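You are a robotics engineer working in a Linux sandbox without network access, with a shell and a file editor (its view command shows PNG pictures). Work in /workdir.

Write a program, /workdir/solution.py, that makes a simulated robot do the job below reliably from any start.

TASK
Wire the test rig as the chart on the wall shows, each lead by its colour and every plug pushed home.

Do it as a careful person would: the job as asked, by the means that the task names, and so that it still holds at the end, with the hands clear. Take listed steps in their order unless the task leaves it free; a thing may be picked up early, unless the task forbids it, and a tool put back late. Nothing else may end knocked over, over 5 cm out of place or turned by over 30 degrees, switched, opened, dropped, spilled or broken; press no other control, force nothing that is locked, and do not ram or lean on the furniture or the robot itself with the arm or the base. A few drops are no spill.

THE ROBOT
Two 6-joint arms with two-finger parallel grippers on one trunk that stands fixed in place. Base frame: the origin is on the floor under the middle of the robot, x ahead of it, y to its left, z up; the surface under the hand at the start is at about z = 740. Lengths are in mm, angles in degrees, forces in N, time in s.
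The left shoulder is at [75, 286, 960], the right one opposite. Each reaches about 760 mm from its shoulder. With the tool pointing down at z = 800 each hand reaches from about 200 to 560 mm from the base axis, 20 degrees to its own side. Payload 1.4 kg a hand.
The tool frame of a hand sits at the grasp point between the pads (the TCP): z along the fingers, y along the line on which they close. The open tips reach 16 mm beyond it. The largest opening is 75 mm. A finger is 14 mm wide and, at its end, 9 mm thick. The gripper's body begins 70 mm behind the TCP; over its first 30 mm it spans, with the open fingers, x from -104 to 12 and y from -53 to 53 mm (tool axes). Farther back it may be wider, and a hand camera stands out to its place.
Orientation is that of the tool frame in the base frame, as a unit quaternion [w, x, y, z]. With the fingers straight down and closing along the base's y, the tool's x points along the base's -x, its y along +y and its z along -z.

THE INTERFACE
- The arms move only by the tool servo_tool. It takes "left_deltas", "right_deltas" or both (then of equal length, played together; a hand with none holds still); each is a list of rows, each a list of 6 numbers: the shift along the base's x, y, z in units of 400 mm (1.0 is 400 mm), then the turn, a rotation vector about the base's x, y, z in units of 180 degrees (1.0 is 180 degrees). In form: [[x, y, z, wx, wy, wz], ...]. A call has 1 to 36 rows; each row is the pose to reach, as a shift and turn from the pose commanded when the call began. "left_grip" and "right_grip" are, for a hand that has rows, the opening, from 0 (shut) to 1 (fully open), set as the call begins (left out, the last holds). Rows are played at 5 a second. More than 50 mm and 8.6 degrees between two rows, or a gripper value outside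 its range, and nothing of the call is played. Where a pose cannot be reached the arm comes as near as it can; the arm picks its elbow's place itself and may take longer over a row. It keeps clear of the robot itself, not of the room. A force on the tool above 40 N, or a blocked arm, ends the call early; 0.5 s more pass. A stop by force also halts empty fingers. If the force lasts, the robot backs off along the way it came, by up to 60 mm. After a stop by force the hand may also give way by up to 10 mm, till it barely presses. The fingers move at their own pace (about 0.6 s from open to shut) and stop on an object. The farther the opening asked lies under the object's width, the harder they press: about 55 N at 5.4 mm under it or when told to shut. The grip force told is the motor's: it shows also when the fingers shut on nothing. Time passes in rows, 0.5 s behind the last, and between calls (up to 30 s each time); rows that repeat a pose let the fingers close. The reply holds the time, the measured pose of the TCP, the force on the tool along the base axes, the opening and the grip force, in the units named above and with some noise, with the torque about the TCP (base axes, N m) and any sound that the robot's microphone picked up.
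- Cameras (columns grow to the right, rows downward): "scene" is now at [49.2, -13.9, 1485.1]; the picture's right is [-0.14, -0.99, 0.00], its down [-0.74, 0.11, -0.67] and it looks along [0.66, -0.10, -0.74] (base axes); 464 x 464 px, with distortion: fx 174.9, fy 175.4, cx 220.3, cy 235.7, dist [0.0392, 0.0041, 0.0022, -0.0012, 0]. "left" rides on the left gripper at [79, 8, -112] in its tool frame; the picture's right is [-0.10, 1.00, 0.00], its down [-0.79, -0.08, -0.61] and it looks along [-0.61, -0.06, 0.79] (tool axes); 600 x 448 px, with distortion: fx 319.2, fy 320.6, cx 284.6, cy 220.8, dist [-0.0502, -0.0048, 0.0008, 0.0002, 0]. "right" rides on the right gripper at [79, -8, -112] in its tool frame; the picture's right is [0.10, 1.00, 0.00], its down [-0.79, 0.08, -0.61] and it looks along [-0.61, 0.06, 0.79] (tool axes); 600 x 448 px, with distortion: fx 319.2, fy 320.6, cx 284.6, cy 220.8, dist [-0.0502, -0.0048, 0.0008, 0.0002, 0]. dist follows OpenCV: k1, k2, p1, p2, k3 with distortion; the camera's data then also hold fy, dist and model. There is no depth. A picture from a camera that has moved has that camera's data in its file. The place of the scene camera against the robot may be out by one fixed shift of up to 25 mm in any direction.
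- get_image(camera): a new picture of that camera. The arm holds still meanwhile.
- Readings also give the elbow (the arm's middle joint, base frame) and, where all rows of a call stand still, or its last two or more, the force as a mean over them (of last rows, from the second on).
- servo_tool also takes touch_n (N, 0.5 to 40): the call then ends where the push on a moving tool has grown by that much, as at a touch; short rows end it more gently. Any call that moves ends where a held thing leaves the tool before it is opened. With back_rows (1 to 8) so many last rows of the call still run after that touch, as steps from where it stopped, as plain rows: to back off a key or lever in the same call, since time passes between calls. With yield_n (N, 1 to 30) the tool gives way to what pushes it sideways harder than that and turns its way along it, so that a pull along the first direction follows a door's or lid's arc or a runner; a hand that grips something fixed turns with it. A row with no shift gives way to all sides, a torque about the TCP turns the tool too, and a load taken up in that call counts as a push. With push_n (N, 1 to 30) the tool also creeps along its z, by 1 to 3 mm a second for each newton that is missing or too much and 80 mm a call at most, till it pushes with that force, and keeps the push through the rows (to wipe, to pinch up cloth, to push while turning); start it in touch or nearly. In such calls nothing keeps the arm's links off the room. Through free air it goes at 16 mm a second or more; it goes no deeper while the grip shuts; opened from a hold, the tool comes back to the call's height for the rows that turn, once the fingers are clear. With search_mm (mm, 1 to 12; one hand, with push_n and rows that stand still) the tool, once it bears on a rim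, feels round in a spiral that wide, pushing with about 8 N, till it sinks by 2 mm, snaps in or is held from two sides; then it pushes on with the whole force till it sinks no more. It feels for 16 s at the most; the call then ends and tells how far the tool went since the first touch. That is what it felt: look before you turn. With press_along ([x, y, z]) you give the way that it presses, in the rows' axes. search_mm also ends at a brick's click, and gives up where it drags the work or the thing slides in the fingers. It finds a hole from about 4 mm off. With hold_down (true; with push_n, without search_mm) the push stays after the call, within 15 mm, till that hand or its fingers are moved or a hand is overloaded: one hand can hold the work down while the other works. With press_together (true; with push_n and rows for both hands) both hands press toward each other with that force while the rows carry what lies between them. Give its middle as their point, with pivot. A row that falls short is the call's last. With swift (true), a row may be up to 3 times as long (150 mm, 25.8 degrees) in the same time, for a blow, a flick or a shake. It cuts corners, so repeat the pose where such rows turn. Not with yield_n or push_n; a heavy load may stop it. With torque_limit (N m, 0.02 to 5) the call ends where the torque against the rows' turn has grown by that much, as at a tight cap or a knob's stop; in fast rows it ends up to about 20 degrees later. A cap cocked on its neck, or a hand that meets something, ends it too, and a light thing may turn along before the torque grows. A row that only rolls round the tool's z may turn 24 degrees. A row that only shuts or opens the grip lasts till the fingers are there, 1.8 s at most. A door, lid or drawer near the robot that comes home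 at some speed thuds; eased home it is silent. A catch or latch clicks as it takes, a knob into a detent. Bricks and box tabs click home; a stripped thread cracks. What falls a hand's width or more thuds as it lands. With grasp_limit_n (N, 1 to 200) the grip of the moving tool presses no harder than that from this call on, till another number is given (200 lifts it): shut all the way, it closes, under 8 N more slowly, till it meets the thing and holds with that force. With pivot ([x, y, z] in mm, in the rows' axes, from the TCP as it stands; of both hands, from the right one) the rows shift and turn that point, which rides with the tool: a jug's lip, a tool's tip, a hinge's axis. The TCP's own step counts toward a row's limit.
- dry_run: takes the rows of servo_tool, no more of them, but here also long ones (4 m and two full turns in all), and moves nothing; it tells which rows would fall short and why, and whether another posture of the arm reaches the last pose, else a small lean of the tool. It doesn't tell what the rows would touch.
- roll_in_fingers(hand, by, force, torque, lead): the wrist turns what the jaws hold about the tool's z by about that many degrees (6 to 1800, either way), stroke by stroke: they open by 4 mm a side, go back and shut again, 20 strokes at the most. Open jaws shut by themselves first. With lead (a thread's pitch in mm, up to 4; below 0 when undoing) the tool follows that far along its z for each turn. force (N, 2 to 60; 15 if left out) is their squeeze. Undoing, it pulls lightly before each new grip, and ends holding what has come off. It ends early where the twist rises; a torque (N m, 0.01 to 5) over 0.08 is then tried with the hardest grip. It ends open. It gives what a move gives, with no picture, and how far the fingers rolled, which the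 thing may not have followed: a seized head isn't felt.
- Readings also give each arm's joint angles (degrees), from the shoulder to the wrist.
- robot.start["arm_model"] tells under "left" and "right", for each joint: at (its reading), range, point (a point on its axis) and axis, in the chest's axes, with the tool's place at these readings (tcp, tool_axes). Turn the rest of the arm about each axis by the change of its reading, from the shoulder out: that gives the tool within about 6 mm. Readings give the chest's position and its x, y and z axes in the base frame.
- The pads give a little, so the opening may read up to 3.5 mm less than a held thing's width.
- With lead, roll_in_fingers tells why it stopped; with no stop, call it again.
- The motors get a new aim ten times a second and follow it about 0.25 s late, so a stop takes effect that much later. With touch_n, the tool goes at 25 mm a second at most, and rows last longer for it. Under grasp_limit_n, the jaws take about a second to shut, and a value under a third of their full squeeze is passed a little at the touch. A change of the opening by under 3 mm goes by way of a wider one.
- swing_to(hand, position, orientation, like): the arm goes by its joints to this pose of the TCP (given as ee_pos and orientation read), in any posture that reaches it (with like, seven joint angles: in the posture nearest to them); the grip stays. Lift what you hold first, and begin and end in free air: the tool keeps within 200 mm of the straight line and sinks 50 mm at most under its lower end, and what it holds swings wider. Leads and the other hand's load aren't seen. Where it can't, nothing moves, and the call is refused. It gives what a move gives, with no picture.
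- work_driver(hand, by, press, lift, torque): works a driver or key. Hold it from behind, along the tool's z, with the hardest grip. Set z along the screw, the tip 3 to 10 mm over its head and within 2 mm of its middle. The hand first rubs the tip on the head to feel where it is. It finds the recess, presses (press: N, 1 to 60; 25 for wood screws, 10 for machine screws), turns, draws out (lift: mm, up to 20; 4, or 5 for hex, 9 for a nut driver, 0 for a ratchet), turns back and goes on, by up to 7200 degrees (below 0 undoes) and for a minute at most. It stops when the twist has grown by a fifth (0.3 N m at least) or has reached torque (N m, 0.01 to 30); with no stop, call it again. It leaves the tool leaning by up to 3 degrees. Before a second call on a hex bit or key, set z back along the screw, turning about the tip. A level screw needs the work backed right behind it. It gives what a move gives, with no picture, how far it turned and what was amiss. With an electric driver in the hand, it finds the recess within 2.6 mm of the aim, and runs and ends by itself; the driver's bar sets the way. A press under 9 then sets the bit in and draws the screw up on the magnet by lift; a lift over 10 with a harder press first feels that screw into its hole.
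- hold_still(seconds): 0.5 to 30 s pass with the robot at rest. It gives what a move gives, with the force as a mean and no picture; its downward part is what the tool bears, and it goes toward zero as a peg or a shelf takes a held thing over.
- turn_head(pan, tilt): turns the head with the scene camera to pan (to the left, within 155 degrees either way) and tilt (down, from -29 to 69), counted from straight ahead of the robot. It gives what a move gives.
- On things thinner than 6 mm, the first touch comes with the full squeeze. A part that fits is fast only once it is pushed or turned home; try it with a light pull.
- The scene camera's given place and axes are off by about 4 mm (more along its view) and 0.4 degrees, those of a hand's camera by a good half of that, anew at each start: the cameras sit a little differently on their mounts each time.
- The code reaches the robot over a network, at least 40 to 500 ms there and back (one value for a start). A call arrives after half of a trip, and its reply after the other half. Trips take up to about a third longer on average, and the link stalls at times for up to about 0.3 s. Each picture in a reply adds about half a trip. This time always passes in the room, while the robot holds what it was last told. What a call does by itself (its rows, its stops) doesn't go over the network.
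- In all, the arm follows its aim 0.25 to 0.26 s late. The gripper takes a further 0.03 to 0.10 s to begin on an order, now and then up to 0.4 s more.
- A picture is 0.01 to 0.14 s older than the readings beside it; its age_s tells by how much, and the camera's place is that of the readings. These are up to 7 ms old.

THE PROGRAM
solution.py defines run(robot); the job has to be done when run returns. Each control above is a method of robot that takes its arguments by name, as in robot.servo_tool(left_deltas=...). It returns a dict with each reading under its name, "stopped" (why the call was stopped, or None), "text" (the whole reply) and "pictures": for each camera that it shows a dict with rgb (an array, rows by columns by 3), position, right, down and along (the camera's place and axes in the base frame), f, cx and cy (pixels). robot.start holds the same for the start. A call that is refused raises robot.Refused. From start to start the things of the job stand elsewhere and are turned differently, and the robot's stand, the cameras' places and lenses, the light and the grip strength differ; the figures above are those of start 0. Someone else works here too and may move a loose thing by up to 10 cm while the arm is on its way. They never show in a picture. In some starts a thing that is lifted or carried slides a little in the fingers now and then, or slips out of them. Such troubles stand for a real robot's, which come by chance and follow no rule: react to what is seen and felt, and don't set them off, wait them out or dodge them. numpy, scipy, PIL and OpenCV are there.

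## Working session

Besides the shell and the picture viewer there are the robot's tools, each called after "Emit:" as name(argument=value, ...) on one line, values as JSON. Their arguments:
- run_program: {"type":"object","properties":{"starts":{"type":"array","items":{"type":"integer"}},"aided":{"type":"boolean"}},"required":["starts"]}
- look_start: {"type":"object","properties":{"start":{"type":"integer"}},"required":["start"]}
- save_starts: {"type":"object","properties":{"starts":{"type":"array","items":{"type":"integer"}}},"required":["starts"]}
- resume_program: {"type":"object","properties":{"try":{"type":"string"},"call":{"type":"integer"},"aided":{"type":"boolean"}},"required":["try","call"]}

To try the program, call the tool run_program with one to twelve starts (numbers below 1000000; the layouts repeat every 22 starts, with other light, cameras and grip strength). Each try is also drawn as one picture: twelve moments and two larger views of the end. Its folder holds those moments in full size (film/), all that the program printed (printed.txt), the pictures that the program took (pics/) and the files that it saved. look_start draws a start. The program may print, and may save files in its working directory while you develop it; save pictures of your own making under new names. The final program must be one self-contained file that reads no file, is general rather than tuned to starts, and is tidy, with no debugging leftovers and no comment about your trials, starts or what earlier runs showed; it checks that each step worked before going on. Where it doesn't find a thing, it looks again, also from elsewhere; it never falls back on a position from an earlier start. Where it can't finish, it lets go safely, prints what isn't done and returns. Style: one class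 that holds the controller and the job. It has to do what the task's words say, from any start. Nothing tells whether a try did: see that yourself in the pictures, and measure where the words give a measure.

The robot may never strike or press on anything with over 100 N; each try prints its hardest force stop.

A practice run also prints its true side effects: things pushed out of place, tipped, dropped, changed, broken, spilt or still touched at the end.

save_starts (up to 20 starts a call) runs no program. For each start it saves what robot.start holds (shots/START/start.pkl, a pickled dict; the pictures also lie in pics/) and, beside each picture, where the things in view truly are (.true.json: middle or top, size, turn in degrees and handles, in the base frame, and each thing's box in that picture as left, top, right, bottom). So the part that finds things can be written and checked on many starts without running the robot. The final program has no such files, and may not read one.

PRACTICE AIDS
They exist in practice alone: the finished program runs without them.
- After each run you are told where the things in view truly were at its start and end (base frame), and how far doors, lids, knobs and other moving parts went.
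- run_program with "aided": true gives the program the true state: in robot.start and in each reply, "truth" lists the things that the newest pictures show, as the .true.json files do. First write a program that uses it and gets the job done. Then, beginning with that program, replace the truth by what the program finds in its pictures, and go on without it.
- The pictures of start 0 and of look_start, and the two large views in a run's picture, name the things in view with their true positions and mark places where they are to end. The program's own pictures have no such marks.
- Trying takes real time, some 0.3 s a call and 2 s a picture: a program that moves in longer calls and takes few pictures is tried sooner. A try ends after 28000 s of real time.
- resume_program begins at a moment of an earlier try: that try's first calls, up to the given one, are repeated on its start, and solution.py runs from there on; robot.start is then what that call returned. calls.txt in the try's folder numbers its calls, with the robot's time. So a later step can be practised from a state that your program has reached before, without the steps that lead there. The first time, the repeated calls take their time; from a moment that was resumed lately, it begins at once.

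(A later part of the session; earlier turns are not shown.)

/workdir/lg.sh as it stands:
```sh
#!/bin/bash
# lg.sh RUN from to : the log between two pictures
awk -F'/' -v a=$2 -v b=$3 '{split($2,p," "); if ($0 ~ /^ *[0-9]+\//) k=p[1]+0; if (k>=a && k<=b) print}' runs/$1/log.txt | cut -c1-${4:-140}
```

```bash
cd /workdir && ./lg.sh 027_start37 13 28 200;  ./lg.sh 027_start37 85 134 150; ./lg.sh 027_start37 158 200 150; tail -12 runs/027_start37/log.txt
```

```text
  31/ 13 base [-490.3 49.8 -776.7 1.1] {'red': [('[-215 375]', 82, np.float64(1.08)), ('[-269 26]', -97, np.float64(1.05))], 'yellow': [('[-170 72]', -93, np.float64(1.16)), ('[-151 424]', 88, np.floa
  31/ 13 ===== blue SONAR clock 70.1 real 119
  33/ 14 seen blue [-96 306] [('[-97 305]', 98, np.float64(1.14)), ('[-44 -44]', -80, np.float64(1.04))]
  33/ 14 taking blue right [0 -45 0]
  36/ 15   hover [-96.8 310.0 -36.1] 98 1.05 0.98
  38/ 16   at 14 [-96.9 310.5 -37.2] 98 0.9 miss [0.3 -0.8 18.7]
  40/ 17   at 0 [-96.9 310.1 -37.3] 98 0.96 miss [1.8 -1.3 5.6]
  42/ 18   at 12 [-95.9 310.3 -37.0] 99 0.96 miss [-3.5 4.5 0.3]
  44/ 19   at 0 [-94.6 310.4 -37.4] 98 0.94 miss [2.1 -0.7 3.2]
  45/ 19   width 15.5 59.0
## blue plug for SONAR: the arm was stopped: stopped in row 7 (right hand): the force on the tool passed its limit at 40 N (the readings are from after the stop); the commanded pose is now the measure
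## While laying a plug down: the arm was stopped: stopped in row 5 (right hand): the force on the tool passed its limit at 40 N (the readings are from after the stop); the commanded pose is now the me
## While taking the hand up: the arm was stopped: stopped in row 4 (right hand): the force on the tool passed its limit at 40 N (the readings are from after the stop); the commanded pose is now the me
  51/ 19 ===== blue SONAR clock 109.3 real 170
  55/ 20 seen blue [-44 -44] [('[-35 -67]', -83, np.float64(1.16))]
  57/ 21 seen blue [-100 -110] [('[-35 -67]', -83, np.float64(1.16))]
  59/ 22 seen blue [-100 110] [('[-35 -68]', -83, np.float64(1.18)), ('[-126 273]', 99, np.float64(1.12))]
  59/ 22 taking blue right [0 -45 0]
  63/ 23   hover [-130.2 272.0 -36.5] 101 1.03 0.78
  65/ 24   at 14 [-129.6 271.3 -36.1] 101 0.81 miss [0.7 0.4 15.5]
  67/ 25   at 0 [-129.9 270.9 -36.1] 101 0.92 miss [-0.3 0.9 0.4]
  68/ 25   width 15.6 58.9
  71/ 26   rig 0.82 685 [0.0 -3.8] [-3.1 0.0 -3.7 0.4 0.4 -0.1]
  73/ 27   rig 0.85 619 [-0.3 0.3 -0.4 0.0 0.0 0.0]
  73/ 27   held 0.95 71 [0.2 0.6 -1.0]
  73/ 27   before [-5.7 1.8 4.3]
  75/ 27   push 0.0 [0.5 0.5 4.5] T[482 159 785] -90.0 92
  79/ 27   trimmed [-1.6 1.7 -0.1] T[480 160 781] -89.0 91
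  80/ 27   push 3.5 [3.8 -1.9 0.6] T[485 158 781] -90.0 91
  81/ 27   push 3.5 [8.5 -1.6 0.6] T[489 158 781] -90.0 91
  82/ 27   heard snap
  82/ 27   push 17.5 [14.8 -0.8 1.1] T[495 158 781] -90.0 92
  83/ 27   push 3.5 [16.0 -1.5 0.9] T[495 158 781] -90.0 92
  89/ 28   gap SONAR [(0.2, 0.7), (0.7, 0.66), (0.7, 0.62), (6.1, 0.31), (11.5, 0.26)] cover 1.0 rig 0.64 T[495 157 782] -88.0 89
  89/ 28   inspect SONAR [0 0 80] 0.64 208 [0.9 1.4 0.6 0.0 -0.2 0.2]
  89/ 28 ===== blue A clock 204.2 real 306
 304/ 85   gap SOUND [(0.6, 0.63), (0.6, 0.63), (0.6, 0.62), (6.5, 0.49), (10.0, 0.43)] cover 0.98 rig 0.81 
 304/ 85   inspect SOUND [0 0 80] 0.81 314 [-0.5 0.4 -0.5 -0.1 0.1 0.2]
 304/ 85 ===== white CAMERA clock 714.0 real 969
 306/ 86 seen white [-184 -395] [('[-183 -394]', -96, np.float64(1.08))]
 306/ 86 taking white right [0 -45 0]
 308/ 87   hover [-181.3 -398.8 -33.1] -99 1.08 0.86
 310/ 88   at 14 [-182.4 -398.4 -31.6] -97 0.71 miss [1.6 -0.5 10.9]
 312/ 89   at 0 [-182.0 -398.1 -32.0] -98 0.78 miss [-0.1 -0.1 0.2]
 313/ 89   width 15.6 58.7
 316/ 90   rig 0.73 505 [-1.5 0.2] [0.9 -1.5 0.1 -0.3 -0.1 0.0]
 318/ 91   rig 0.81 433 [0.0 0.2 0.3 -0.1 -0.0 0.1]
 318/ 91   held 0.71 64 [-0.7 -3.1 16.8]
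 318/ 91   again [-7.2 -0.7 -8.4]
 320/ 92   before [-2.1 0.8 3.9]
 321/ 92   push 0.0 [2.2 1.3 6.0] T[484 -338 790] -91.0 108
 323/ 92   trimmed [2.3 0.1 5.6] T[484 -339 790] -91.0 108
 324/ 92   push 3.5 [3.4 0.7 7.0] T[486 -340 791] -91.0 108
 325/ 92   push 3.5 [3.7 1.2 -7.2] T[486 -340 777] -91.0 107
 327/ 93   rig 0.66 380 [0.0 1.2] [-0.3 -0.7 -0.4 -0.1 0.1 -0.1]
 329/ 94   rig 0.64 350 [-0.2 0.1 0.4 0.1 -0.0 -0.0]
 329/ 94   held 0.64 55 [0.4 1.5 7.1]
## white plug for CAMERA: the white plug does not sit right in the fingers
## While laying a plug down: a pose is out of reach
 332/ 94 ===== white CAMERA clock 777.2 real 1069
 334/ 95 seen white [-141 -45] [('[-142 -44]', 84, np.float64(0.67))]
 336/ 96 seen white [-100 -110] [('[-53 -301]', -8, np.float64(0.97)), ('[-141 -43]', 81, np.float64(0.72))]
 338/ 97 seen white [-255 -110] [('[-53 -301]', -8, np.float64(0.97)), ('[-141 -43]', 81, np.float64(0.72))]
 340/ 98 seen white [-100 110] [('[-53 -301]', -8, np.float64(0.97)), ('[-141 -43]', 81, np.float64(0.72))]
 342/ 99 seen white [-255 110] [('[-53 -301]', -8, np.float64(0.97)), ('[-143 -49]', -98, np.float64(0.73))]
 344/100 seen white [-100 -330] [('[-49 -298]', -3, np.float64(1.0)), ('[-143 -49]', -98, np.float64(0.73))]
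 346/101 seen white [-255 -330] [('[-49 -298]', -3, np.float64(1.0)), ('[-143 -49]', -98, np.float64(0.73))]
 350/102 seen white [-100 330] [('[-49 -298]', -3, np.float64(1.0)), ('[-143 -49]', -98, np.float64(0.73))]
 352/103 seen white [-255 330] [('[-49 -298]', -3, np.float64(1.0)), ('[-143 -49]', -98, np.float64(0.73))]
 352/103 taking white right [0 -45 0]
 356/104   hover [-54.6 -300.6 -33.7] -3 0.98 0.65
 358/105   at 14 [-55.1 -302.3 -33.8] -3 0.84 miss [-1.3 0.7 11.9]
 360/106   at 0 [-55.0 -302.7 -33.8] -4 0.69 miss [-1.4 0.7 -0.4]
 361/106   width 15.5 59.2
 364/107   rig 0.72 477 [-1.2 0.5] [0.4 -1.3 0.3 -0.2 -0.1 -0.0]
 366/108   rig 0.85 456 [0.3 0.3 0.1 -0.1 -0.1 0.2]
 366/108   held 0.95 75 [-0.7 0.6 1.5]
 366/108   before [-5.5 -0.1 2.2]
 367/108   push 0.0 [-1.6 0.9 2.4] T[485 -339 783] -91.0 87
 368/108   trimmed [-0.7 0.4 2.2] T[486 -339 783] -91.0 87
 369/108   push 3.5 [-1.1 0.8 2.4] T[486 -339 783] -91.0 87
 370/108   heard snap
 370/108   push 3.5 [5.8 1.2 1.1] T[493 -340 783] -91.0 86
 371/108   push 17.5 [6.2 1.1 0.8] T[494 -340 783] -91.0 87
 372/108   push 3.5 [6.9 1.0 1.1] T[494 -340 783] -91.0 87
 376/109   gap CAMERA [(0.7, 0.79), (0.7, 0.77), (0.7, 0.8), (8.7, 0.39), (10.4, 0.34)] cover 0.99 rig 0.69 T[493 -340 783] -90.0 88
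 376/109   inspect CAMERA [0 0 80] 0.69 264 [0.9 -0.9 1.4 -0.2 -0.3 0.1]
 376/109 ===== white USB clock 865.9 real 1185
 378/110 seen white [-143 -49] [('[-142 -45]', -98, np.float64(0.74))]
 380/111 seen white [-100 -110] [('[-142 -45]', -98, np.float64(0.74))]
 382/112 seen white [-255 -110] [('[-142 -45]', -98, np.float64(0.74))]
 384/113 seen white [-100 110] [('[-142 -46]', -99, np.float64(0.79))]
 384/113 taking white left [0 -45 0]
 388/114   hover [-141.5 -45.8 -36.3] -99 0.79 0.69
 390/115   at 14 [-142.8 -45.6 -34.7] -100 0.7 miss [-0.3 0.8 13.1]
 392/116   at 0 [-142.7 -45.6 -34.4] -99 0.74 miss [-1.1 1.4 0.6]
 393/116   width 15.6 59.1
 396/117   rig 0.82 670 [0.2 -0.5] [-0.8 -0.0 -0.7 -0.1 0.1 0.1]
 398/118   rig 0.87 588 [-0.1 0.7 -0.4 0.0 0.1 0.1]
 398/118   held 0.74 57 [0.4 1.0 -0.7]
 398/118   again [-12.8 3.4 -2.9]
 400/119   before [-11.4 1.6 -3.2]
 402/119   push 0.0 [-8.7 4.0 -2.6] T[475 -126 780] 87.0 94
 404/119   trimmed [-10.2 -0.1 -4.3] T[474 -129 779] 87.0 95
 405/119   push 3.5 [-4.0 3.8 -1.3] T[480 -126 782] 87.0 95
 406/119   push 3.5 [-0.2 3.0 -2.7] T[483 -127 781] 86.0 96
 407/119   push 17.5 [1.5 5.9 -3.2] T[484 -124 781] 86.0 98
 408/119   push 24.5 [1.3 6.0 -3.9] T[485 -123 781] 85.0 99
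 409/119   push 3.5 [-2.3 8.1 -10.9] T[481 -121 774] 85.0 100
 411/120   rig 0.93 748 [-0.2 0.0] [-0.7 -0.8 0.1 -0.1 0.0 -0.1]
 413/121   rig 0.89 579 [0.1 0.7 -0.4 0.0 0.1 0.1]
 413/121   held 0.7 50 [-0.2 1.8 -7.9]
 413/121   again [-6.7 -0.4 8.4]
 415/122   before [-5.3 0.4 2.9]
 416/122   push 0.0 [-2.8 0.6 3.0] T[481 -129 783] 90.0 99
 417/122   trimmed [-2.7 0.1 2.5] T[481 -129 783] 89.0 99
 418/122   push 3.5 [-0.0 2.0 2.3] T[483 -128 783] 89.0 99
 419/122   push 3.5 [1.2 1.6 1.1] T[484 -128 783] 88.0 101
 420/122   push 3.5 [1.7 2.8 0.7] T[484 -127 782] 88.0 102
 421/122   push 3.5 [1.5 2.3 0.0] T[484 -127 782] 87.0 103
 423/123   rig 0.9 697 [-0.5 0.0] [-0.3 -0.6 0.1 -0.0 -0.0 -0.0]
 425/124   rig 0.89 572 [0.1 0.3 -0.4 -0.0 0.1 0.1]
 425/124   held 0.62 51 [-0.0 2.1 9.6]
 425/124   before [-5.1 0.8 1.5]
 426/124   push 0.0 [-2.8 0.4 2.6] T[481 -130 784] 90.0 99
 427/124   trimmed [-2.7 1.1 0.6] T[481 -129 782] 90.0 99
 428/124   push 3.5 [-1.0 3.1 1.3] T[483 -128 783] 90.0 98
 429/124   push 3.5 [1.9 3.1 0.1] T[485 -127 782] 89.0 100
 430/124   push 17.5 [1.9 1.4 0.2] T[484 -128 782] 88.0 102
 431/124   push 3.5 [-4.1 8.6 -17.4] T[478 -120 765] 88.0 103
 433/125   rig 0.91 739 [0.0 0.0] [-1.0 -0.4 -0.4 -0.1 0.1 0.0]
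 435/126   rig 0.88 566 [0.1 0.3 -0.4 0.0 0.0 0.1]
 435/126   held 0.69 57 [-0.3 -3.5 16.1]
 435/126   again [-7.2 -2.4 -7.7]
 437/127   before [-3.9 -2.1 7.1]
 439/127   push 0.0 [-2.6 -1.1 3.3] T[482 -131 784] 89.0 73
 439/127   trimmed [-2.6 -1.1 3.3] T[482 -131 784] 89.0 73
 440/127   push 3.5 [-0.7 -1.1 3.7] T[484 -132 784] 90.0 72
 441/127   push 3.5 [1.1 -1.0 1.4] T[485 -132 783] 89.0 73
 442/127   push 3.5 [1.6 -0.3 1.1] T[485 -131 782] 89.0 73
 443/127   push 3.5 [1.4 0.2 -2.3] T[485 -131 779] 88.0 73
 445/128   rig 0.77 521 [0.0 0.0] [-0.3 -0.9 0.2 -0.1 0.0 -0.1]
 447/129   rig 0.76 496 [0.0 0.6 -0.6 0.0 0.1 0.1]
 447/129   held 0.73 66 [-0.1 -2.7 0.8]
 447/129   again [-5.1 2.2 -0.1]
 449/130   before [-5.7 0.8 3.3]
 452/130   push 0.0 [-2.2 3.1 1.2] T[483 -127 785] 90.0 72
 453/130   trimmed [-2.6 2.0 0.5] T[482 -128 784] 89.0 73
 454/130   push 3.5 [-1.0 3.6 0.2] T[484 -127 784] 90.0 73
 455/130   push 3.5 [0.9 4.7 -1.3] T[485 -127 783] 89.0 73
 456/130   push 3.5 [1.0 4.9 -1.5] T[485 -127 783] 88.0 73
 457/130   push 3.5 [1.2 5.1 -1.4] T[485 -126 783] 88.0 73
 459/131   rig 0.7 480 [0.0 0.0] [-0.4 -0.6 -0.2 -0.1 0.1 -0.1]
 461/132   rig 0.8 530 [0.1 0.4 -0.2 0.0 0.0 0.1]
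 461/132   held 0.73 66 [-0.0 0.0 -0.0]
 461/132   before [-6.1 -1.7 0.8]
 462/132   push 0.0 [-3.1 -2.0 1.6] T[482 -132 785] 90.0 72
 462/132   trimmed [-3.1 -2.0 1.6] T[482 -132 785] 90.0 72
 463/132   push 3.5 [-1.4 -0.0 1.5] T[483 -131 786] 90.0 72
 464/132   push 3.5 [0.8 -0.2 -0.5] T[485 -132 784] 89.0 73
 465/132   push 3.5 [1.2 0.3 -1.0] T[485 -131 783] 89.0 73
 466/132   push 3.5 [1.2 0.5 -0.9] T[485 -131 784] 88.0 73
## white plug for USB: the white plug did not go into USB
 473/132 ===== white USB clock 1084.1 real 1725
 477/133 seen white [-90 -79] [('[-91 -78]', -132, np.float64(0.98))]
 477/133 turning white
## white plug for USB: the white plug is out of reach
 481/134 ===== green SERVO clock 1111.4 real 1754
 563/158   gap D [(0.4, 0.68), (0.5, 0.67), (0.5, 0.68), (7.7, 0.4), (10.6, 0.36)] cover 0.99 rig 0.77 T[495 -90 782] -91.0 89
 563/158   inspect D [0 0 80] 0.77 237 [-0.6 0.7 -0.9 -0.0 0.0 0.1]
 563/158 ===== white USB clock 1303.4 real 2022
 565/159 seen white [-91 -78] [('[-97 -73]', -114, np.float64(1.02))]
 565/159 turning white
 567/160   with left hold [0 -15 0] to [-120 -80] 20
 571/161   hover [-91.8 -94.9 -34.8] -120 0.76 0.45
## white plug for USB: the plug is out of reach
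 573/161 ===== white USB clock 1330.7 real 2048
 577/162 seen white [-97 -73] [('[-97 -72]', -116, np.float64(0.99))]
 577/162 turning white
 579/163   with left hold [0 -15 0] to [-120 -80] 20
## white plug for USB: the white plug is not where it was seen
 585/164 ===== white USB clock 1362.1 real 2078
 589/165 seen white [-97 -72] [('[-98 -72]', -115, np.float64(0.92))]
 589/165 turning white
 591/166   with left hold [0 -15 0] to [-120 -80] 20
## white plug for USB: the white plug is not where it was seen
 597/167 ===== white USB clock 1395.0 real 2108
 601/168 seen white [-98 -72] [('[-98 -73]', -113, np.float64(1.0))]
 601/168 turning white
 603/169   with left hold [0 -15 0] to [-120 -80] 20
## white plug for USB: the white plug is not where it was seen
 613/171   gap SPEAKER [(0.1, 0.76), (0.1, 0.76), (0.2, 0.75), (4.8, 0.53), (10.8, 0.4)] cover 1.0 rig 0.72 
 613/171   inspect SPEAKER [0 0 80] 0.72 196 [2.4 0.9 1.6 -0.0 -0.5 0.3]
 615/172   gap CAMERA [(0.9, 0.77), (0.9, 0.77), (1.0, 0.77), (7.1, 0.4), (12.3, 0.29)] cover 1.0 rig 0.81 T[493 -340 782] -91.0 90
 615/172   inspect CAMERA [0 0 80] 0.81 259 [0.3 -0.2 0.0 -0.1 -0.0 0.1]
 617/173   gap SERVO [(0.7, 0.73), (0.8, 0.65), (0.8, 0.67), (2.5, 0.46), (9.6, 0.36)] cover 0.96 rig 0.68 T[495 -258 782] -91.0 89
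 617/173   inspect SERVO [0 0 80] 0.68 225 [-1.0 -0.6 -0.3 -0.1 0.2 0.1]
 619/174   gap SOUND [(0.6, 0.64), (0.6, 0.69), (0.7, 0.68), (6.0, 0.45), (10.2, 0.36)] cover 0.98 rig 0.87 
 619/174   inspect SOUND [0 0 80] 0.87 265 [-0.9 0.5 -0.5 -0.0 0.1 0.2]
 621/175   gap D [(0.7, 0.7), (0.7, 0.72), (0.7, 0.7), (7.9, 0.48), (9.9, 0.36)] cover 1.0 rig 0.76 T[495 -90 782] -91.0 89
 621/175   inspect D [0 0 80] 0.76 238 [-0.8 0.4 -0.9 -0.0 0.1 0.0]
 625/176   gap B [(-0.2, 0.73), (-0.2, 0.73), (-0.2, 0.78), (7.9, 0.46), (10.1, 0.43)] cover 0.99 rig 0.79 T[495 -10 782] -90.0 89
 625/176   inspect B [-10 -12 -80] 0.79 151 [-0.6 -0.7 -0.2 0.0 0.0 -0.1]
 627/177   inspect A [0 0 80] 0.4 81 [1.0 1.2 -0.2 0.1 -0.1 0.2]
 629/178   gap A [(0.6, 0.77), (0.6, 0.8), (0.6, 0.77), (5.4, 0.48), (11.0, 0.34)] cover 0.98 rig 0.67 T[495 30 782] -90.0 89
 629/178   inspect A [0 0 -80] 0.67 140 [0.8 0.0 1.5 0.0 -0.3 -0.3]
 631/179   gap POWER [(0.6, 0.63), (0.8, 0.68), (0.7, 0.64), (5.1, 0.49), (11.1, 0.4)] cover 0.99 rig 0.59 T[494 70 782] -90.0 90
 631/179   inspect POWER [0 0 80] 0.59 134 [1.2 0.7 0.2 -0.2 0.0 0.5]
 633/180   gap SONAR [(0.0, 0.67), (0.1, 0.72), (0.2, 0.66), (9.3, 0.28), (11.7, 0.28)] cover 1.0 rig 0.75 T[495 158 782] -89.0 89
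 633/180   inspect SONAR [0 0 80] 0.75 244 [1.2 1.1 0.1 -0.0 -0.1 0.3]
 635/181   gap JOYSTICK [(1.2, 0.36), (1.4, 0.4), (1.6, 0.33), (7.8, 0.27), (12.4, 0.29)] cover 0.99 rig 0.7 T[495 240 781] -90.0 92
 635/181   inspect JOYSTICK [0 0 80] 0.7 227 [0.9 -0.2 1.0 0.0 -0.2 -0.1]
 637/182   gap JOYSTICK [(0.7, 0.65), (1.4, 0.56), (1.6, 0.53), (5.9, 0.35), (11.9, 0.36)] cover 0.98 rig 0.66 T[495 240 781] -90.0 92
 637/182   inspect JOYSTICK [0 0 -80] 0.66 211 [0.8 0.6 0.8 0.2 -0.2 -0.3]
 639/183   gap BATTERY [(-0.2, 0.74), (-0.0, 0.76), (0.1, 0.74), (5.1, 0.44), (11.2, 0.47)] cover 1.0 rig 0.83 T[493 322 782] -89.0 91
 639/183   inspect BATTERY [0 0 80] 0.83 195 [2.1 1.4 1.5 0.2 -0.5 0.0]
## Not done: the white plug is not home in USB
## clock 1512.6 calls 640 pics 184 real 2224
 631/179   gap POWER [(0.6, 0.63), (0.8, 0.68), (0.7, 0.64), (5.1, 0.49), (11.1, 0.4)] cover 0.99 rig 0.59 T[494 70 782] -90.0 90
 631/179   inspect POWER [0 0 80] 0.59 134 [1.2 0.7 0.2 -0.2 0.0 0.5]
 633/180   gap SONAR [(0.0, 0.67), (0.1, 0.72), (0.2, 0.66), (9.3, 0.28), (11.7, 0.28)] cover 1.0 rig 0.75 T[495 158 782] -89.0 89
 633/180   inspect SONAR [0 0 80] 0.75 244 [1.2 1.1 0.1 -0.0 -0.1 0.3]
 635/181   gap JOYSTICK [(1.2, 0.36), (1.4, 0.4), (1.6, 0.33), (7.8, 0.27), (12.4, 0.29)] cover 0.99 rig 0.7 T[495 240 781] -90.0 92
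 635/181   inspect JOYSTICK [0 0 80] 0.7 227 [0.9 -0.2 1.0 0.0 -0.2 -0.1]
 637/182   gap JOYSTICK [(0.7, 0.65), (1.4, 0.56), (1.6, 0.53), (5.9, 0.35), (11.9, 0.36)] cover 0.98 rig 0.66 T[495 240 781] -90.0 92
 637/182   inspect JOYSTICK [0 0 -80] 0.66 211 [0.8 0.6 0.8 0.2 -0.2 -0.3]
 639/183   gap BATTERY [(-0.2, 0.74), (-0.0, 0.76), (0.1, 0.74), (5.1, 0.44), (11.2, 0.47)] cover 1.0 rig 0.83 T[493 322 782] -89.0 91
 639/183   inspect BATTERY [0 0 80] 0.83 195 [2.1 1.4 1.5 0.2 -0.5 0.0]
## Not done: the white plug is not home in USB
## clock 1512.6 calls 640 pics 184 real 2224
```

```bash
cd /workdir && grep -h " base " runs/027_start37/log.txt | sed 's/np.float64//g'; grep -h "seen\|hover" runs/02[347]*/log.txt | grep -o "seen white.*" | sed 's/np.float64//g' | grep -o "([01]\.[0-9]*)" | tr -d '()' | sort -n | tr '\n' ' '; echo;  grep -h "seen" runs/02[347]*/log.txt | grep -v white | sed 's/np.float64//g' | grep -o "([01]\.[0-9]*)" | tr -d '()' | sort -n | head -30 | tr '\n' ' '; echo; ./lg.sh 027_start41 27 40 150;  ./lg.sh 027_start41 133 152 150; ./lg.sh 027_start41 189 240 150
```

```text
  31/ 13 base [-490.3 49.8 -776.7 1.1] {'red': [('[-215 375]', 82, (1.08)), ('[-269 26]', -97, (1.05))], 'yellow': [('[-170 72]', -93, (1.16)), ('[-151 424]', 88, (1.13))], 'green': [('[-238 -303]', -109, (1.15)), ('[-113 27]', 68, (1.12))], 'blue': [('[-44 -42]', -81, (1.15)), ('[-96 306]', 97, (1.13))], 'purple': [('[-69 -395]', -86, (1.1)), ('[-83 -44]', 90, (1.07))], 'white': [('[-184 -395]', -98, (1.07)), ('[-141 -45]', 83, (0.74))]}
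0.66 0.67 0.71 0.72 0.72 0.72 0.73 0.73 0.73 0.73 0.73 0.74 0.74 0.74 0.76 0.79 0.81 0.85 0.85 0.85 0.88 0.88 0.88 0.88 0.9 0.9 0.91 0.92 0.95 0.95 0.96 0.97 0.97 0.97 0.97 0.97 0.97 0.98 0.98 0.99 0.99 0.99 0.99 1.0 1.0 1.0 1.0 1.0 1.0 1.01 1.02 1.02 1.02 1.02 1.03 1.03 1.03 1.03 1.04 1.04 1.04 1.04 1.05 1.05 1.05 1.06 1.06 1.07 1.07 1.07 1.07 1.08 1.08 1.08 1.08 1.08 1.08 1.08 1.08 1.08 1.08 1.09 1.09 1.09 1.09 1.09 1.09 1.1 1.11 1.11 1.11 1.12 1.12 1.13 1.13 1.13 1.13 1.17 
0.62 0.65 0.65 0.66 0.69 0.71 0.72 0.73 0.74 0.75 0.75 0.77 0.82 0.84 0.85 0.86 0.86 0.87 0.88 0.89 0.9 0.91 0.91 0.91 0.91 0.92 0.94 0.94 0.94 0.94 
  77/ 27   gap A [(1.2, 0.8), (1.3, 0.83), (1.2, 0.83), (1.3, 0.82), (12.2, 0.37)] cover 0.99 rig 0.57 T[445 31 782] -91.0 91
  77/ 27   inspect A [0 0 80] 0.57 185 [-0.2 1.1 -0.6 0.1 0.2 0.4]
  77/ 27 ===== yellow JOYSTICK clock 164.7 real 283
  79/ 28 seen yellow [-146 337] [('[-147 336]', 103, np.float64(1.08)), ('[-58 -6]', -70, np.float64(1.05))]
  79/ 28 turning yellow
  81/ 29   with left hold [0 -15 0] to [-120 260] 40
  83/ 30   hover [-149.0 336.4 -35.9] 103 1.07 0.82
  85/ 31   at 14 [-149.3 335.7 -35.4] 103 0.76 miss [-0.2 0.8 12.6]
  87/ 32   at 0 [-149.4 335.5 -35.1] 103 0.72 miss [0.2 1.4 -0.3]
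  88/ 32   width 15.4 49.7
  94/ 33 seen yellow [-120 260] [('[-33 -44]', -73, np.float64(1.09)), ('[-121 262]', 46, np.float64(1.01))]
  94/ 33 taking yellow left [0 -45 0]
  96/ 34   hover [-116.8 267.6 -34.9] 41 0.84 0.27
  98/ 35   at 14 [-117.9 266.5 -35.6] 40 0.5 miss [1.3 1.0 14.4]
 100/ 36   at 0 [-118.7 267.2 -34.5] 39 0.51 miss [-0.4 0.3 -0.4]
 101/ 36   width 19.7 50.2
## yellow plug for JOYSTICK: the fingers did not shut on the yellow plug alone
 103/ 36 ===== yellow JOYSTICK clock 217.4 real 367
 105/ 37 seen yellow [-121 262] [('[-121 263]', 38, np.float64(0.85))]
 105/ 37 taking yellow left [0 -45 0]
 107/ 38   hover [-119.1 266.8 -35.0] 35 0.83 0.4
 109/ 39   at 14 [-119.1 266.8 -35.0] 35 None miss [-0.3 2.5 11.8]
 111/ 40   at 0 [-119.1 266.8 -35.0] 35 None miss [-0.2 1.6 0.1]
 112/ 40   width 19.9 49.8
## yellow plug for JOYSTICK: the fingers did not shut on the yellow plug alone
 114/ 40 ===== yellow B clock 236.6 real 392
 401/133   at 0 [-236.4 -285.9 -35.2] -115 0.8 miss [0.6 -1.2 7.4]
## green plug for SERVO: the fingers did not get around the green plug
 403/133 ===== yellow JOYSTICK clock 824.3 real 1230
 406/134 seen yellow [-121 263] [('[-113 269]', 36, np.float64(1.04))]
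 406/134 turning yellow
 408/135   with left hold [0 -15 0] to [-150 260] 40
 410/136   hover [-113.0 268.9 -35.2] 34 1.04 0.78
 412/137   at 14 [-113.5 269.1 -35.2] 34 0.66 miss [1.8 -0.5 14.2]
 414/138   at 0 [-113.8 269.5 -35.4] 34 0.72 miss [2.7 -4.6 1.3]
 416/139   at 12 [-113.8 269.5 -35.4] 34 None miss [-1.2 2.9 10.1]
 418/140   at 0 [-114.4 269.1 -34.4] 34 0.45 miss [-1.2 2.5 -0.6]
 419/140   width 15.6 49.8
 425/141 seen yellow [-150 260] [('[-153 264]', 47, np.float64(1.08))]
 425/141 taking yellow left [4 -45 9]
 427/142   hover [-148.7 266.4 -33.0] 39 0.87 0.41
 429/143   at 14 [-148.6 267.1 -33.3] 39 0.47 miss [-2.2 1.5 11.6]
 431/144   at 0 [-148.4 266.6 -33.9] 39 0.52 miss [-0.6 1.9 -0.8]
 432/144   width 19.1 49.0
## yellow plug for JOYSTICK: the fingers did not shut on the yellow plug alone
 434/144 ===== yellow JOYSTICK clock 885.1 real 1331
 436/145 seen yellow [-153 264] [('[-154 266]', 48, np.float64(1.07))]
 436/145 taking yellow left [4 -45 9]
 438/146   hover [-149.8 268.8 -33.2] 41 0.85 0.36
 440/147   at 14 [-149.8 268.8 -33.2] 41 None miss [1.0 3.3 11.4]
 442/148   at 0 [-150.5 268.0 -34.2] 41 0.44 miss [0.5 -3.3 1.0]
 443/148   width 15.9 49.7
 446/149   rig 0.91 576 [1.0 -0.2] [-0.5 1.2 -0.6 0.3 0.1 0.1]
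 448/150   rig 0.8 370 [0.2 -0.2 0.4 0.0 -0.1 -0.0]
 448/150   held 0.74 63 [-0.4 0.4 1.3]
 448/150   before [-5.2 -0.6 2.4]
 449/150   push 0.0 [1.0 -2.0 3.7] T[429 238 787] -89.0 89
 453/150   trimmed [0.0 -1.9 2.1] T[428 238 786] -90.0 88
 454/150   push 3.5 [4.6 -3.0 5.6] T[432 237 789] -90.0 90
 455/150   push 3.5 [4.4 -3.0 -4.9] T[433 237 779] -90.0 89
 456/150   push 17.5 [4.7 -2.9 -11.5] T[432 238 774] -91.0 86
 457/150   push 3.5 [4.4 -1.9 -12.0] T[432 239 772] -91.0 86
 459/151   rig 0.86 548 [0.0 -0.2] [0.0 0.2 -0.7 0.1 0.1 0.1]
 461/152   rig 0.84 390 [-0.0 0.5 0.2 0.1 -0.0 0.1]
 461/152   held 0.83 71 [-0.5 0.1 0.4]
 461/152   before [-6.5 0.1 2.6]
 462/152   push 0.0 [0.0 -0.4 4.4] T[428 240 787] -90.0 90
 466/152   trimmed [0.3 -0.3 3.0] T[429 241 786] -90.0 90
 467/152   push 3.5 [3.7 -0.9 5.8] T[432 240 789] -90.0 91
 468/152   push 3.5 [10.5 -0.4 -0.9] T[439 240 782] -90.0 90
 469/152   heard snap
 469/152   push 17.5 [16.2 -0.7 -0.8] T[445 240 782] -90.0 91
 470/152   push 3.5 [17.0 -0.7 0.0] T[445 240 782] -90.0 91
 553/189   at 0 [-238.4 -283.6 -35.0] -117 0.9 miss [0.4 0.3 6.9]
## green plug for SERVO: the fingers did not get around the green plug
 558/190   gap SPEAKER [(0.5, 0.69), (0.5, 0.72), (0.6, 0.61), (4.9, 0.52), (10.7, 0.35)] cover 1.0 rig 0.66 
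 558/190   inspect SPEAKER [0 0 80] 0.66 174 [0.1 0.0 0.2 -0.0 -0.0 0.1]
 560/191   gap CAMERA [(0.8, 0.85), (0.9, 0.83), (0.9, 0.83), (6.0, 0.63), (9.6, 0.46)] cover 0.93 rig 0.7 T[444 -340 782] -90.0 90
 560/191   inspect CAMERA [0 0 80] 0.7 274 [0.5 0.6 0.6 0.1 -0.1 -0.0]
 562/192   gap SOUND [(1.6, 0.63), (1.5, 0.63), (1.6, 0.63), (6.3, 0.48), (11.1, 0.43)] cover 0.98 rig 0.72 
 562/192   inspect SOUND [0 0 80] 0.72 153 [0.9 0.6 0.7 0.1 -0.2 0.1]
 564/193   gap USB [(1.0, 0.71), (1.0, 0.74), (1.1, 0.71), (5.8, 0.55), (11.2, 0.46)] cover 0.94 rig 0.66 T[443 -130 782] -88.0 89
 564/193   inspect USB [0 0 80] 0.66 131 [0.2 -0.5 0.5 -0.1 -0.1 0.1]
 566/194   gap D [(0.4, 0.69), (0.5, 0.74), (0.4, 0.7), (2.0, 0.56), (10.3, 0.34)] cover 0.99 rig 0.68 T[445 -90 783] -89.0 88
 566/194   inspect D [0 0 80] 0.68 149 [0.3 0.5 0.1 0.0 -0.1 0.2]
 569/195   gap B [(0.9, 0.71), (0.9, 0.76), (1.0, 0.74), (5.3, 0.51), (10.4, 0.53)] cover 0.98 rig 0.79 T[445 -10 782] -91.0 89
 569/195   inspect B [0 0 -80] 0.79 161 [-0.2 -0.8 -0.2 0.1 -0.2 -0.5]
 571/196   gap A [(1.4, 0.76), (1.4, 0.77), (1.5, 0.78), (1.5, 0.78), (12.5, 0.38)] cover 0.99 rig 0.77 T[445 31 782] -91.0 91
 571/196   inspect A [0 0 80] 0.77 131 [0.5 1.1 -0.0 0.1 0.0 0.2]
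 573/197   gap POWER [(1.4, 0.77), (1.4, 0.77), (1.4, 0.8), (7.3, 0.48), (11.5, 0.4)] cover 1.0 rig 0.67 T[444 70 782] -91.0 89
 573/197   inspect POWER [0 0 80] 0.67 155 [-0.2 0.9 -0.3 0.0 0.1 0.2]
 575/198   gap SONAR [(1.0, 0.68), (1.0, 0.6), (1.0, 0.73), (6.5, 0.31), (11.9, 0.27)] cover 1.0 rig 0.74 T[445 158 782] -90.0 89
 575/198   inspect SONAR [0 0 80] 0.74 234 [-0.3 0.5 -0.6 0.1 0.1 0.1]
 577/199   gap JOYSTICK [(1.8, 0.52), (1.8, 0.59), (1.9, 0.62), (2.4, 0.46), (12.2, 0.38)] cover 0.99 rig 0.71 T[445 240 782] -90.0 91
 577/199   inspect JOYSTICK [0 0 80] 0.71 229 [-0.7 0.8 -0.1 0.1 0.1 0.1]
 579/200   gap BATTERY [(0.2, 0.63), (0.2, 0.62), (0.5, 0.54), (4.5, 0.43), (11.6, 0.36)] cover 1.0 rig 0.91 T[443 322 782] -88.0 89
 579/200   inspect BATTERY [0 0 80] 0.91 215 [-0.8 1.1 -0.7 0.2 0.2 0.0]
 579/200 ===== red POWER clock 1148.1 real 1677
 581/201   gap POWER [(1.5, 0.64), (1.6, 0.58), (1.6, 0.55), (5.4, 0.46), (11.8, 0.37)] cover 1.0 rig 0.8 T[444 70 782] -91.0 89
 581/201   inspect POWER [0 0 80] 0.8 188 [-0.2 0.5 -0.2 0.0 0.1 0.1]
 585/202   width 11.5 49.5
 586/202   push 3.5 [8.7 0.1 -0.5] T[444 71 782] -91.0 89
 587/202   push 17.5 [9.3 -0.2 -0.5] T[444 70 782] -91.0 89
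 588/202   push 24.5 [9.3 -0.3 -0.9] T[444 71 782] -91.0 89
 589/202   push 3.5 [9.6 0.3 -0.6] T[444 70 782] -91.0 89
 593/203   gap POWER [(1.2, 0.72), (1.3, 0.68), (1.3, 0.75), (4.7, 0.52), (11.4, 0.43)] cover 1.0 rig 0.62 T[444 70 782] -91.0 89
 593/203   inspect POWER [0 0 80] 0.62 139 [0.3 1.1 0.0 0.0 0.0 0.2]
 593/203 ===== blue A clock 1181.7 real 1715
 595/204   gap A [(1.2, 0.81), (1.2, 0.82), (1.2, 0.81), (2.7, 0.62), (12.1, 0.4)] cover 0.99 rig 0.67 T[445 31 782] -91.0 91
 595/204   inspect A [0 0 80] 0.67 110 [-0.7 -0.4 0.2 -0.0 0.1 -0.1]
 595/204 ===== purple SOUND clock 1183.7 real 1718
 598/205   gap SOUND [(1.3, 0.53), (1.3, 0.62), (1.3, 0.61), (5.8, 0.45), (8.7, 0.45)] cover 0.99 rig 0.7 
 598/205   inspect SOUND [0 0 80] 0.7 143 [0.0 1.3 0.3 0.2 -0.1 0.1]
 598/205 ===== yellow JOYSTICK clock 1194.0 real 1729
 601/206   gap JOYSTICK [(1.7, 0.55), (1.8, 0.56), (1.9, 0.51), (2.3, 0.56), (12.6, 0.26)] cover 0.99 rig 0.72 T[445 240 782] -90.0 91
 601/206   inspect JOYSTICK [0 0 80] 0.72 234 [-1.2 0.7 -0.3 0.1 0.2 -0.0]
 605/207   width 15.8 49.6
 606/207   push 3.5 [10.8 -0.3 -0.7] T[445 240 782] -90.0 91
 607/207   push 17.5 [12.3 -0.2 -0.6] T[445 240 782] -90.0 90
 608/207   push 24.5 [12.2 -0.6 -0.9] T[445 240 782] -90.0 90
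 609/207   push 3.5 [12.5 -0.2 -0.1] T[445 240 782] -90.0 90
 613/208   gap JOYSTICK [(0.3, 0.67), (0.5, 0.63), (1.1, 0.49), (4.5, 0.41), (11.6, 0.35)] cover 0.98 rig 0.63 T[445 240 782] -90.0 90
 613/208   inspect JOYSTICK [0 0 80] 0.63 195 [-0.9 1.3 -0.3 0.1 0.2 0.2]
 616/209   gap SPEAKER [(0.7, 0.68), (0.8, 0.64), (0.9, 0.64), (4.9, 0.47), (11.2, 0.41)] cover 0.99 rig 0.57 
 616/209   inspect SPEAKER [0 0 80] 0.57 150 [-0.3 0.5 0.2 0.0 0.0 0.1]
 618/210   gap CAMERA [(0.7, 0.86), (0.7, 0.86), (0.7, 0.86), (2.7, 0.63), (11.4, 0.49)] cover 0.96 rig 0.72 T[444 -340 782] -90.0 90
 618/210   inspect CAMERA [0 0 80] 0.72 279 [0.3 0.1 0.7 0.1 -0.1 -0.1]
 620/211   gap SOUND [(0.9, 0.65), (1.0, 0.65), (1.0, 0.66), (3.5, 0.54), (10.7, 0.43)] cover 0.99 rig 0.74 
 620/211   inspect SOUND [0 0 80] 0.74 153 [0.7 0.6 0.8 0.1 -0.2 0.1]
 622/212   gap USB [(0.9, 0.8), (0.9, 0.8), (0.9, 0.83), (2.3, 0.61), (11.4, 0.43)] cover 0.93 rig 0.73 T[443 -130 782] -88.0 89
 622/212   inspect USB [0 0 80] 0.73 129 [0.3 0.3 0.1 0.0 -0.1 0.1]
 624/213   gap D [(0.4, 0.77), (0.4, 0.75), (0.5, 0.77), (6.2, 0.43), (9.7, 0.37)] cover 0.99 rig 0.68 T[445 -90 783] -89.0 88
 624/213   inspect D [0 0 80] 0.68 140 [0.3 -0.0 -0.0 -0.1 -0.1 0.2]
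 627/214   gap B [(0.4, 0.66), (0.5, 0.72), (0.4, 0.7), (6.8, 0.46), (10.0, 0.42)] cover 0.98 rig 0.77 T[445 -10 782] -91.0 89
 627/214   inspect B [0 0 -80] 0.77 150 [1.1 -2.2 2.6 -0.3 -0.6 -0.5]
 629/215   gap A [(1.3, 0.79), (1.2, 0.79), (1.4, 0.83), (1.5, 0.86), (12.5, 0.35)] cover 0.99 rig 0.71 T[445 31 782] -91.0 91
 629/215   inspect A [0 0 80] 0.71 111 [0.3 1.0 -0.4 0.1 0.0 0.2]
 631/216   gap POWER [(1.4, 0.78), (1.4, 0.73), (1.4, 0.73), (3.1, 0.37), (11.0, 0.42)] cover 1.0 rig 0.75 T[444 70 782] -91.0 89
 631/216   inspect POWER [0 0 80] 0.75 169 [0.0 0.6 0.0 0.0 0.0 0.1]
 633/217   gap SONAR [(1.0, 0.79), (1.0, 0.79), (1.0, 0.76), (5.7, 0.42), (11.9, 0.31)] cover 1.0 rig 0.64 T[445 158 782] -90.0 89
 633/217   inspect SONAR [0 0 80] 0.64 199 [-0.4 1.0 -0.9 0.1 0.2 0.1]
 635/218   gap JOYSTICK [(0.9, 0.58), (1.0, 0.64), (0.9, 0.61), (6.2, 0.45), (11.7, 0.4)] cover 0.99 rig 0.65 T[445 240 782] -90.0 90
 635/218   inspect JOYSTICK [0 0 80] 0.65 209 [-0.4 0.3 0.3 0.0 0.0 0.1]
 637/219   gap BATTERY [(0.3, 0.69), (0.9, 0.52), (0.7, 0.51), (6.5, 0.51), (11.8, 0.38)] cover 1.0 rig 0.91 T[443 322 782] -88.0 89
 637/219   inspect BATTERY [0 0 80] 0.91 215 [-0.4 0.6 -0.6 0.1 0.1 -0.0]
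 637/219 ===== blue A clock 1278.2 real 1823
 639/220   gap A [(1.2, 0.74), (1.3, 0.76), (1.3, 0.76), (1.4, 0.74), (12.8, 0.33)] cover 0.97 rig 0.8 T[445 31 782] -91.0 91
 639/220   inspect A [0 0 80] 0.8 131 [-0.2 0.0 0.9 -0.1 0.0 0.1]
 642/221   gap SPEAKER [(0.9, 0.66), (0.8, 0.68), (0.9, 0.55), (6.9, 0.53), (10.5, 0.49)] cover 0.99 rig 0.68 
 642/221   inspect SPEAKER [0 0 80] 0.68 179 [-0.3 0.7 0.3 0.0 0.0 0.2]
 644/222   gap CAMERA [(0.8, 0.9), (0.9, 0.88), (0.9, 0.88), (3.1, 0.63), (11.0, 0.49)] cover 0.97 rig 0.67 T[444 -340 782] -90.0 90
 644/222   inspect CAMERA [0 0 80] 0.67 258 [0.5 0.3 0.7 0.1 -0.2 -0.1]
 646/223   gap SOUND [(1.4, 0.62), (1.4, 0.64), (1.4, 0.62), (4.5, 0.41), (9.5, 0.32)] cover 0.99 rig 0.73 
 646/223   inspect SOUND [0 0 80] 0.73 148 [0.8 0.8 0.7 0.1 -0.2 0.1]
 648/224   gap USB [(0.7, 0.81), (0.9, 0.8), (0.8, 0.82), (1.3, 0.81), (11.5, 0.43)] cover 0.97 rig 0.74 T[443 -130 782] -88.0 89
 648/224   inspect USB [0 0 80] 0.74 128 [0.4 0.2 0.1 -0.0 -0.1 0.1]
 650/225   gap D [(0.6, 0.74), (0.6, 0.74), (0.6, 0.75), (4.6, 0.58), (10.7, 0.48)] cover 0.99 rig 0.68 T[445 -90 783] -89.0 88
 650/225   inspect D [0 0 80] 0.68 141 [0.3 0.1 -0.2 -0.0 -0.1 0.1]
 653/226   gap B [(0.6, 0.79), (0.7, 0.78), (0.6, 0.81), (6.7, 0.5), (10.4, 0.43)] cover 0.98 rig 0.64 T[445 -10 782] -91.0 89
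 653/226   inspect B [0 0 -80] 0.64 121 [-0.2 -0.9 0.1 0.0 -0.1 -0.3]
 655/227   gap A [(1.4, 0.81), (1.5, 0.83), (1.5, 0.82), (1.5, 0.83), (12.3, 0.36)] cover 0.99 rig 0.7 T[445 31 782] -91.0 91
 655/227   inspect A [0 0 80] 0.7 116 [0.4 1.0 -0.1 0.0 0.0 0.2]
 657/228   gap POWER [(1.4, 0.74), (1.5, 0.74), (1.5, 0.74), (4.4, 0.53), (11.5, 0.36)] cover 1.0 rig 0.73 T[444 70 782] -91.0 89
 657/228   inspect POWER [0 0 80] 0.73 169 [0.1 0.6 -0.0 0.0 0.1 0.2]
 659/229   gap SONAR [(0.9, 0.71), (0.9, 0.74), (1.1, 0.77), (8.7, 0.41), (11.8, 0.39)] cover 0.99 rig 0.65 T[445 158 782] -90.0 89
 659/229   inspect SONAR [0 0 80] 0.65 204 [-0.2 0.6 -0.5 0.0 0.1 0.2]
 661/230   gap JOYSTICK [(0.7, 0.54), (1.2, 0.46), (1.3, 0.62), (7.9, 0.33), (11.0, 0.42)] cover 0.99 rig 0.72 T[445 240 782] -90.0 90
 661/230   inspect JOYSTICK [0 0 80] 0.72 234 [-0.6 0.3 -0.0 0.1 0.1 -0.1]
 663/231   gap BATTERY [(0.5, 0.63), (0.5, 0.67), (1.0, 0.56), (5.6, 0.54), (10.5, 0.37)] cover 1.0 rig 0.91 T[443 322 782] -88.0 89
 663/231   inspect BATTERY [0 0 80] 0.91 215 [-0.4 0.7 -0.5 0.1 0.1 -0.0]
 663/231 ===== blue A clock 1328.7 real 1886
## Stopped: dev limit
## Not done: the green plug is not home in SERVO
## Not done: the blue plug is not home in A
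## clock 1336.9 calls 666 pics 232 real 1892
```

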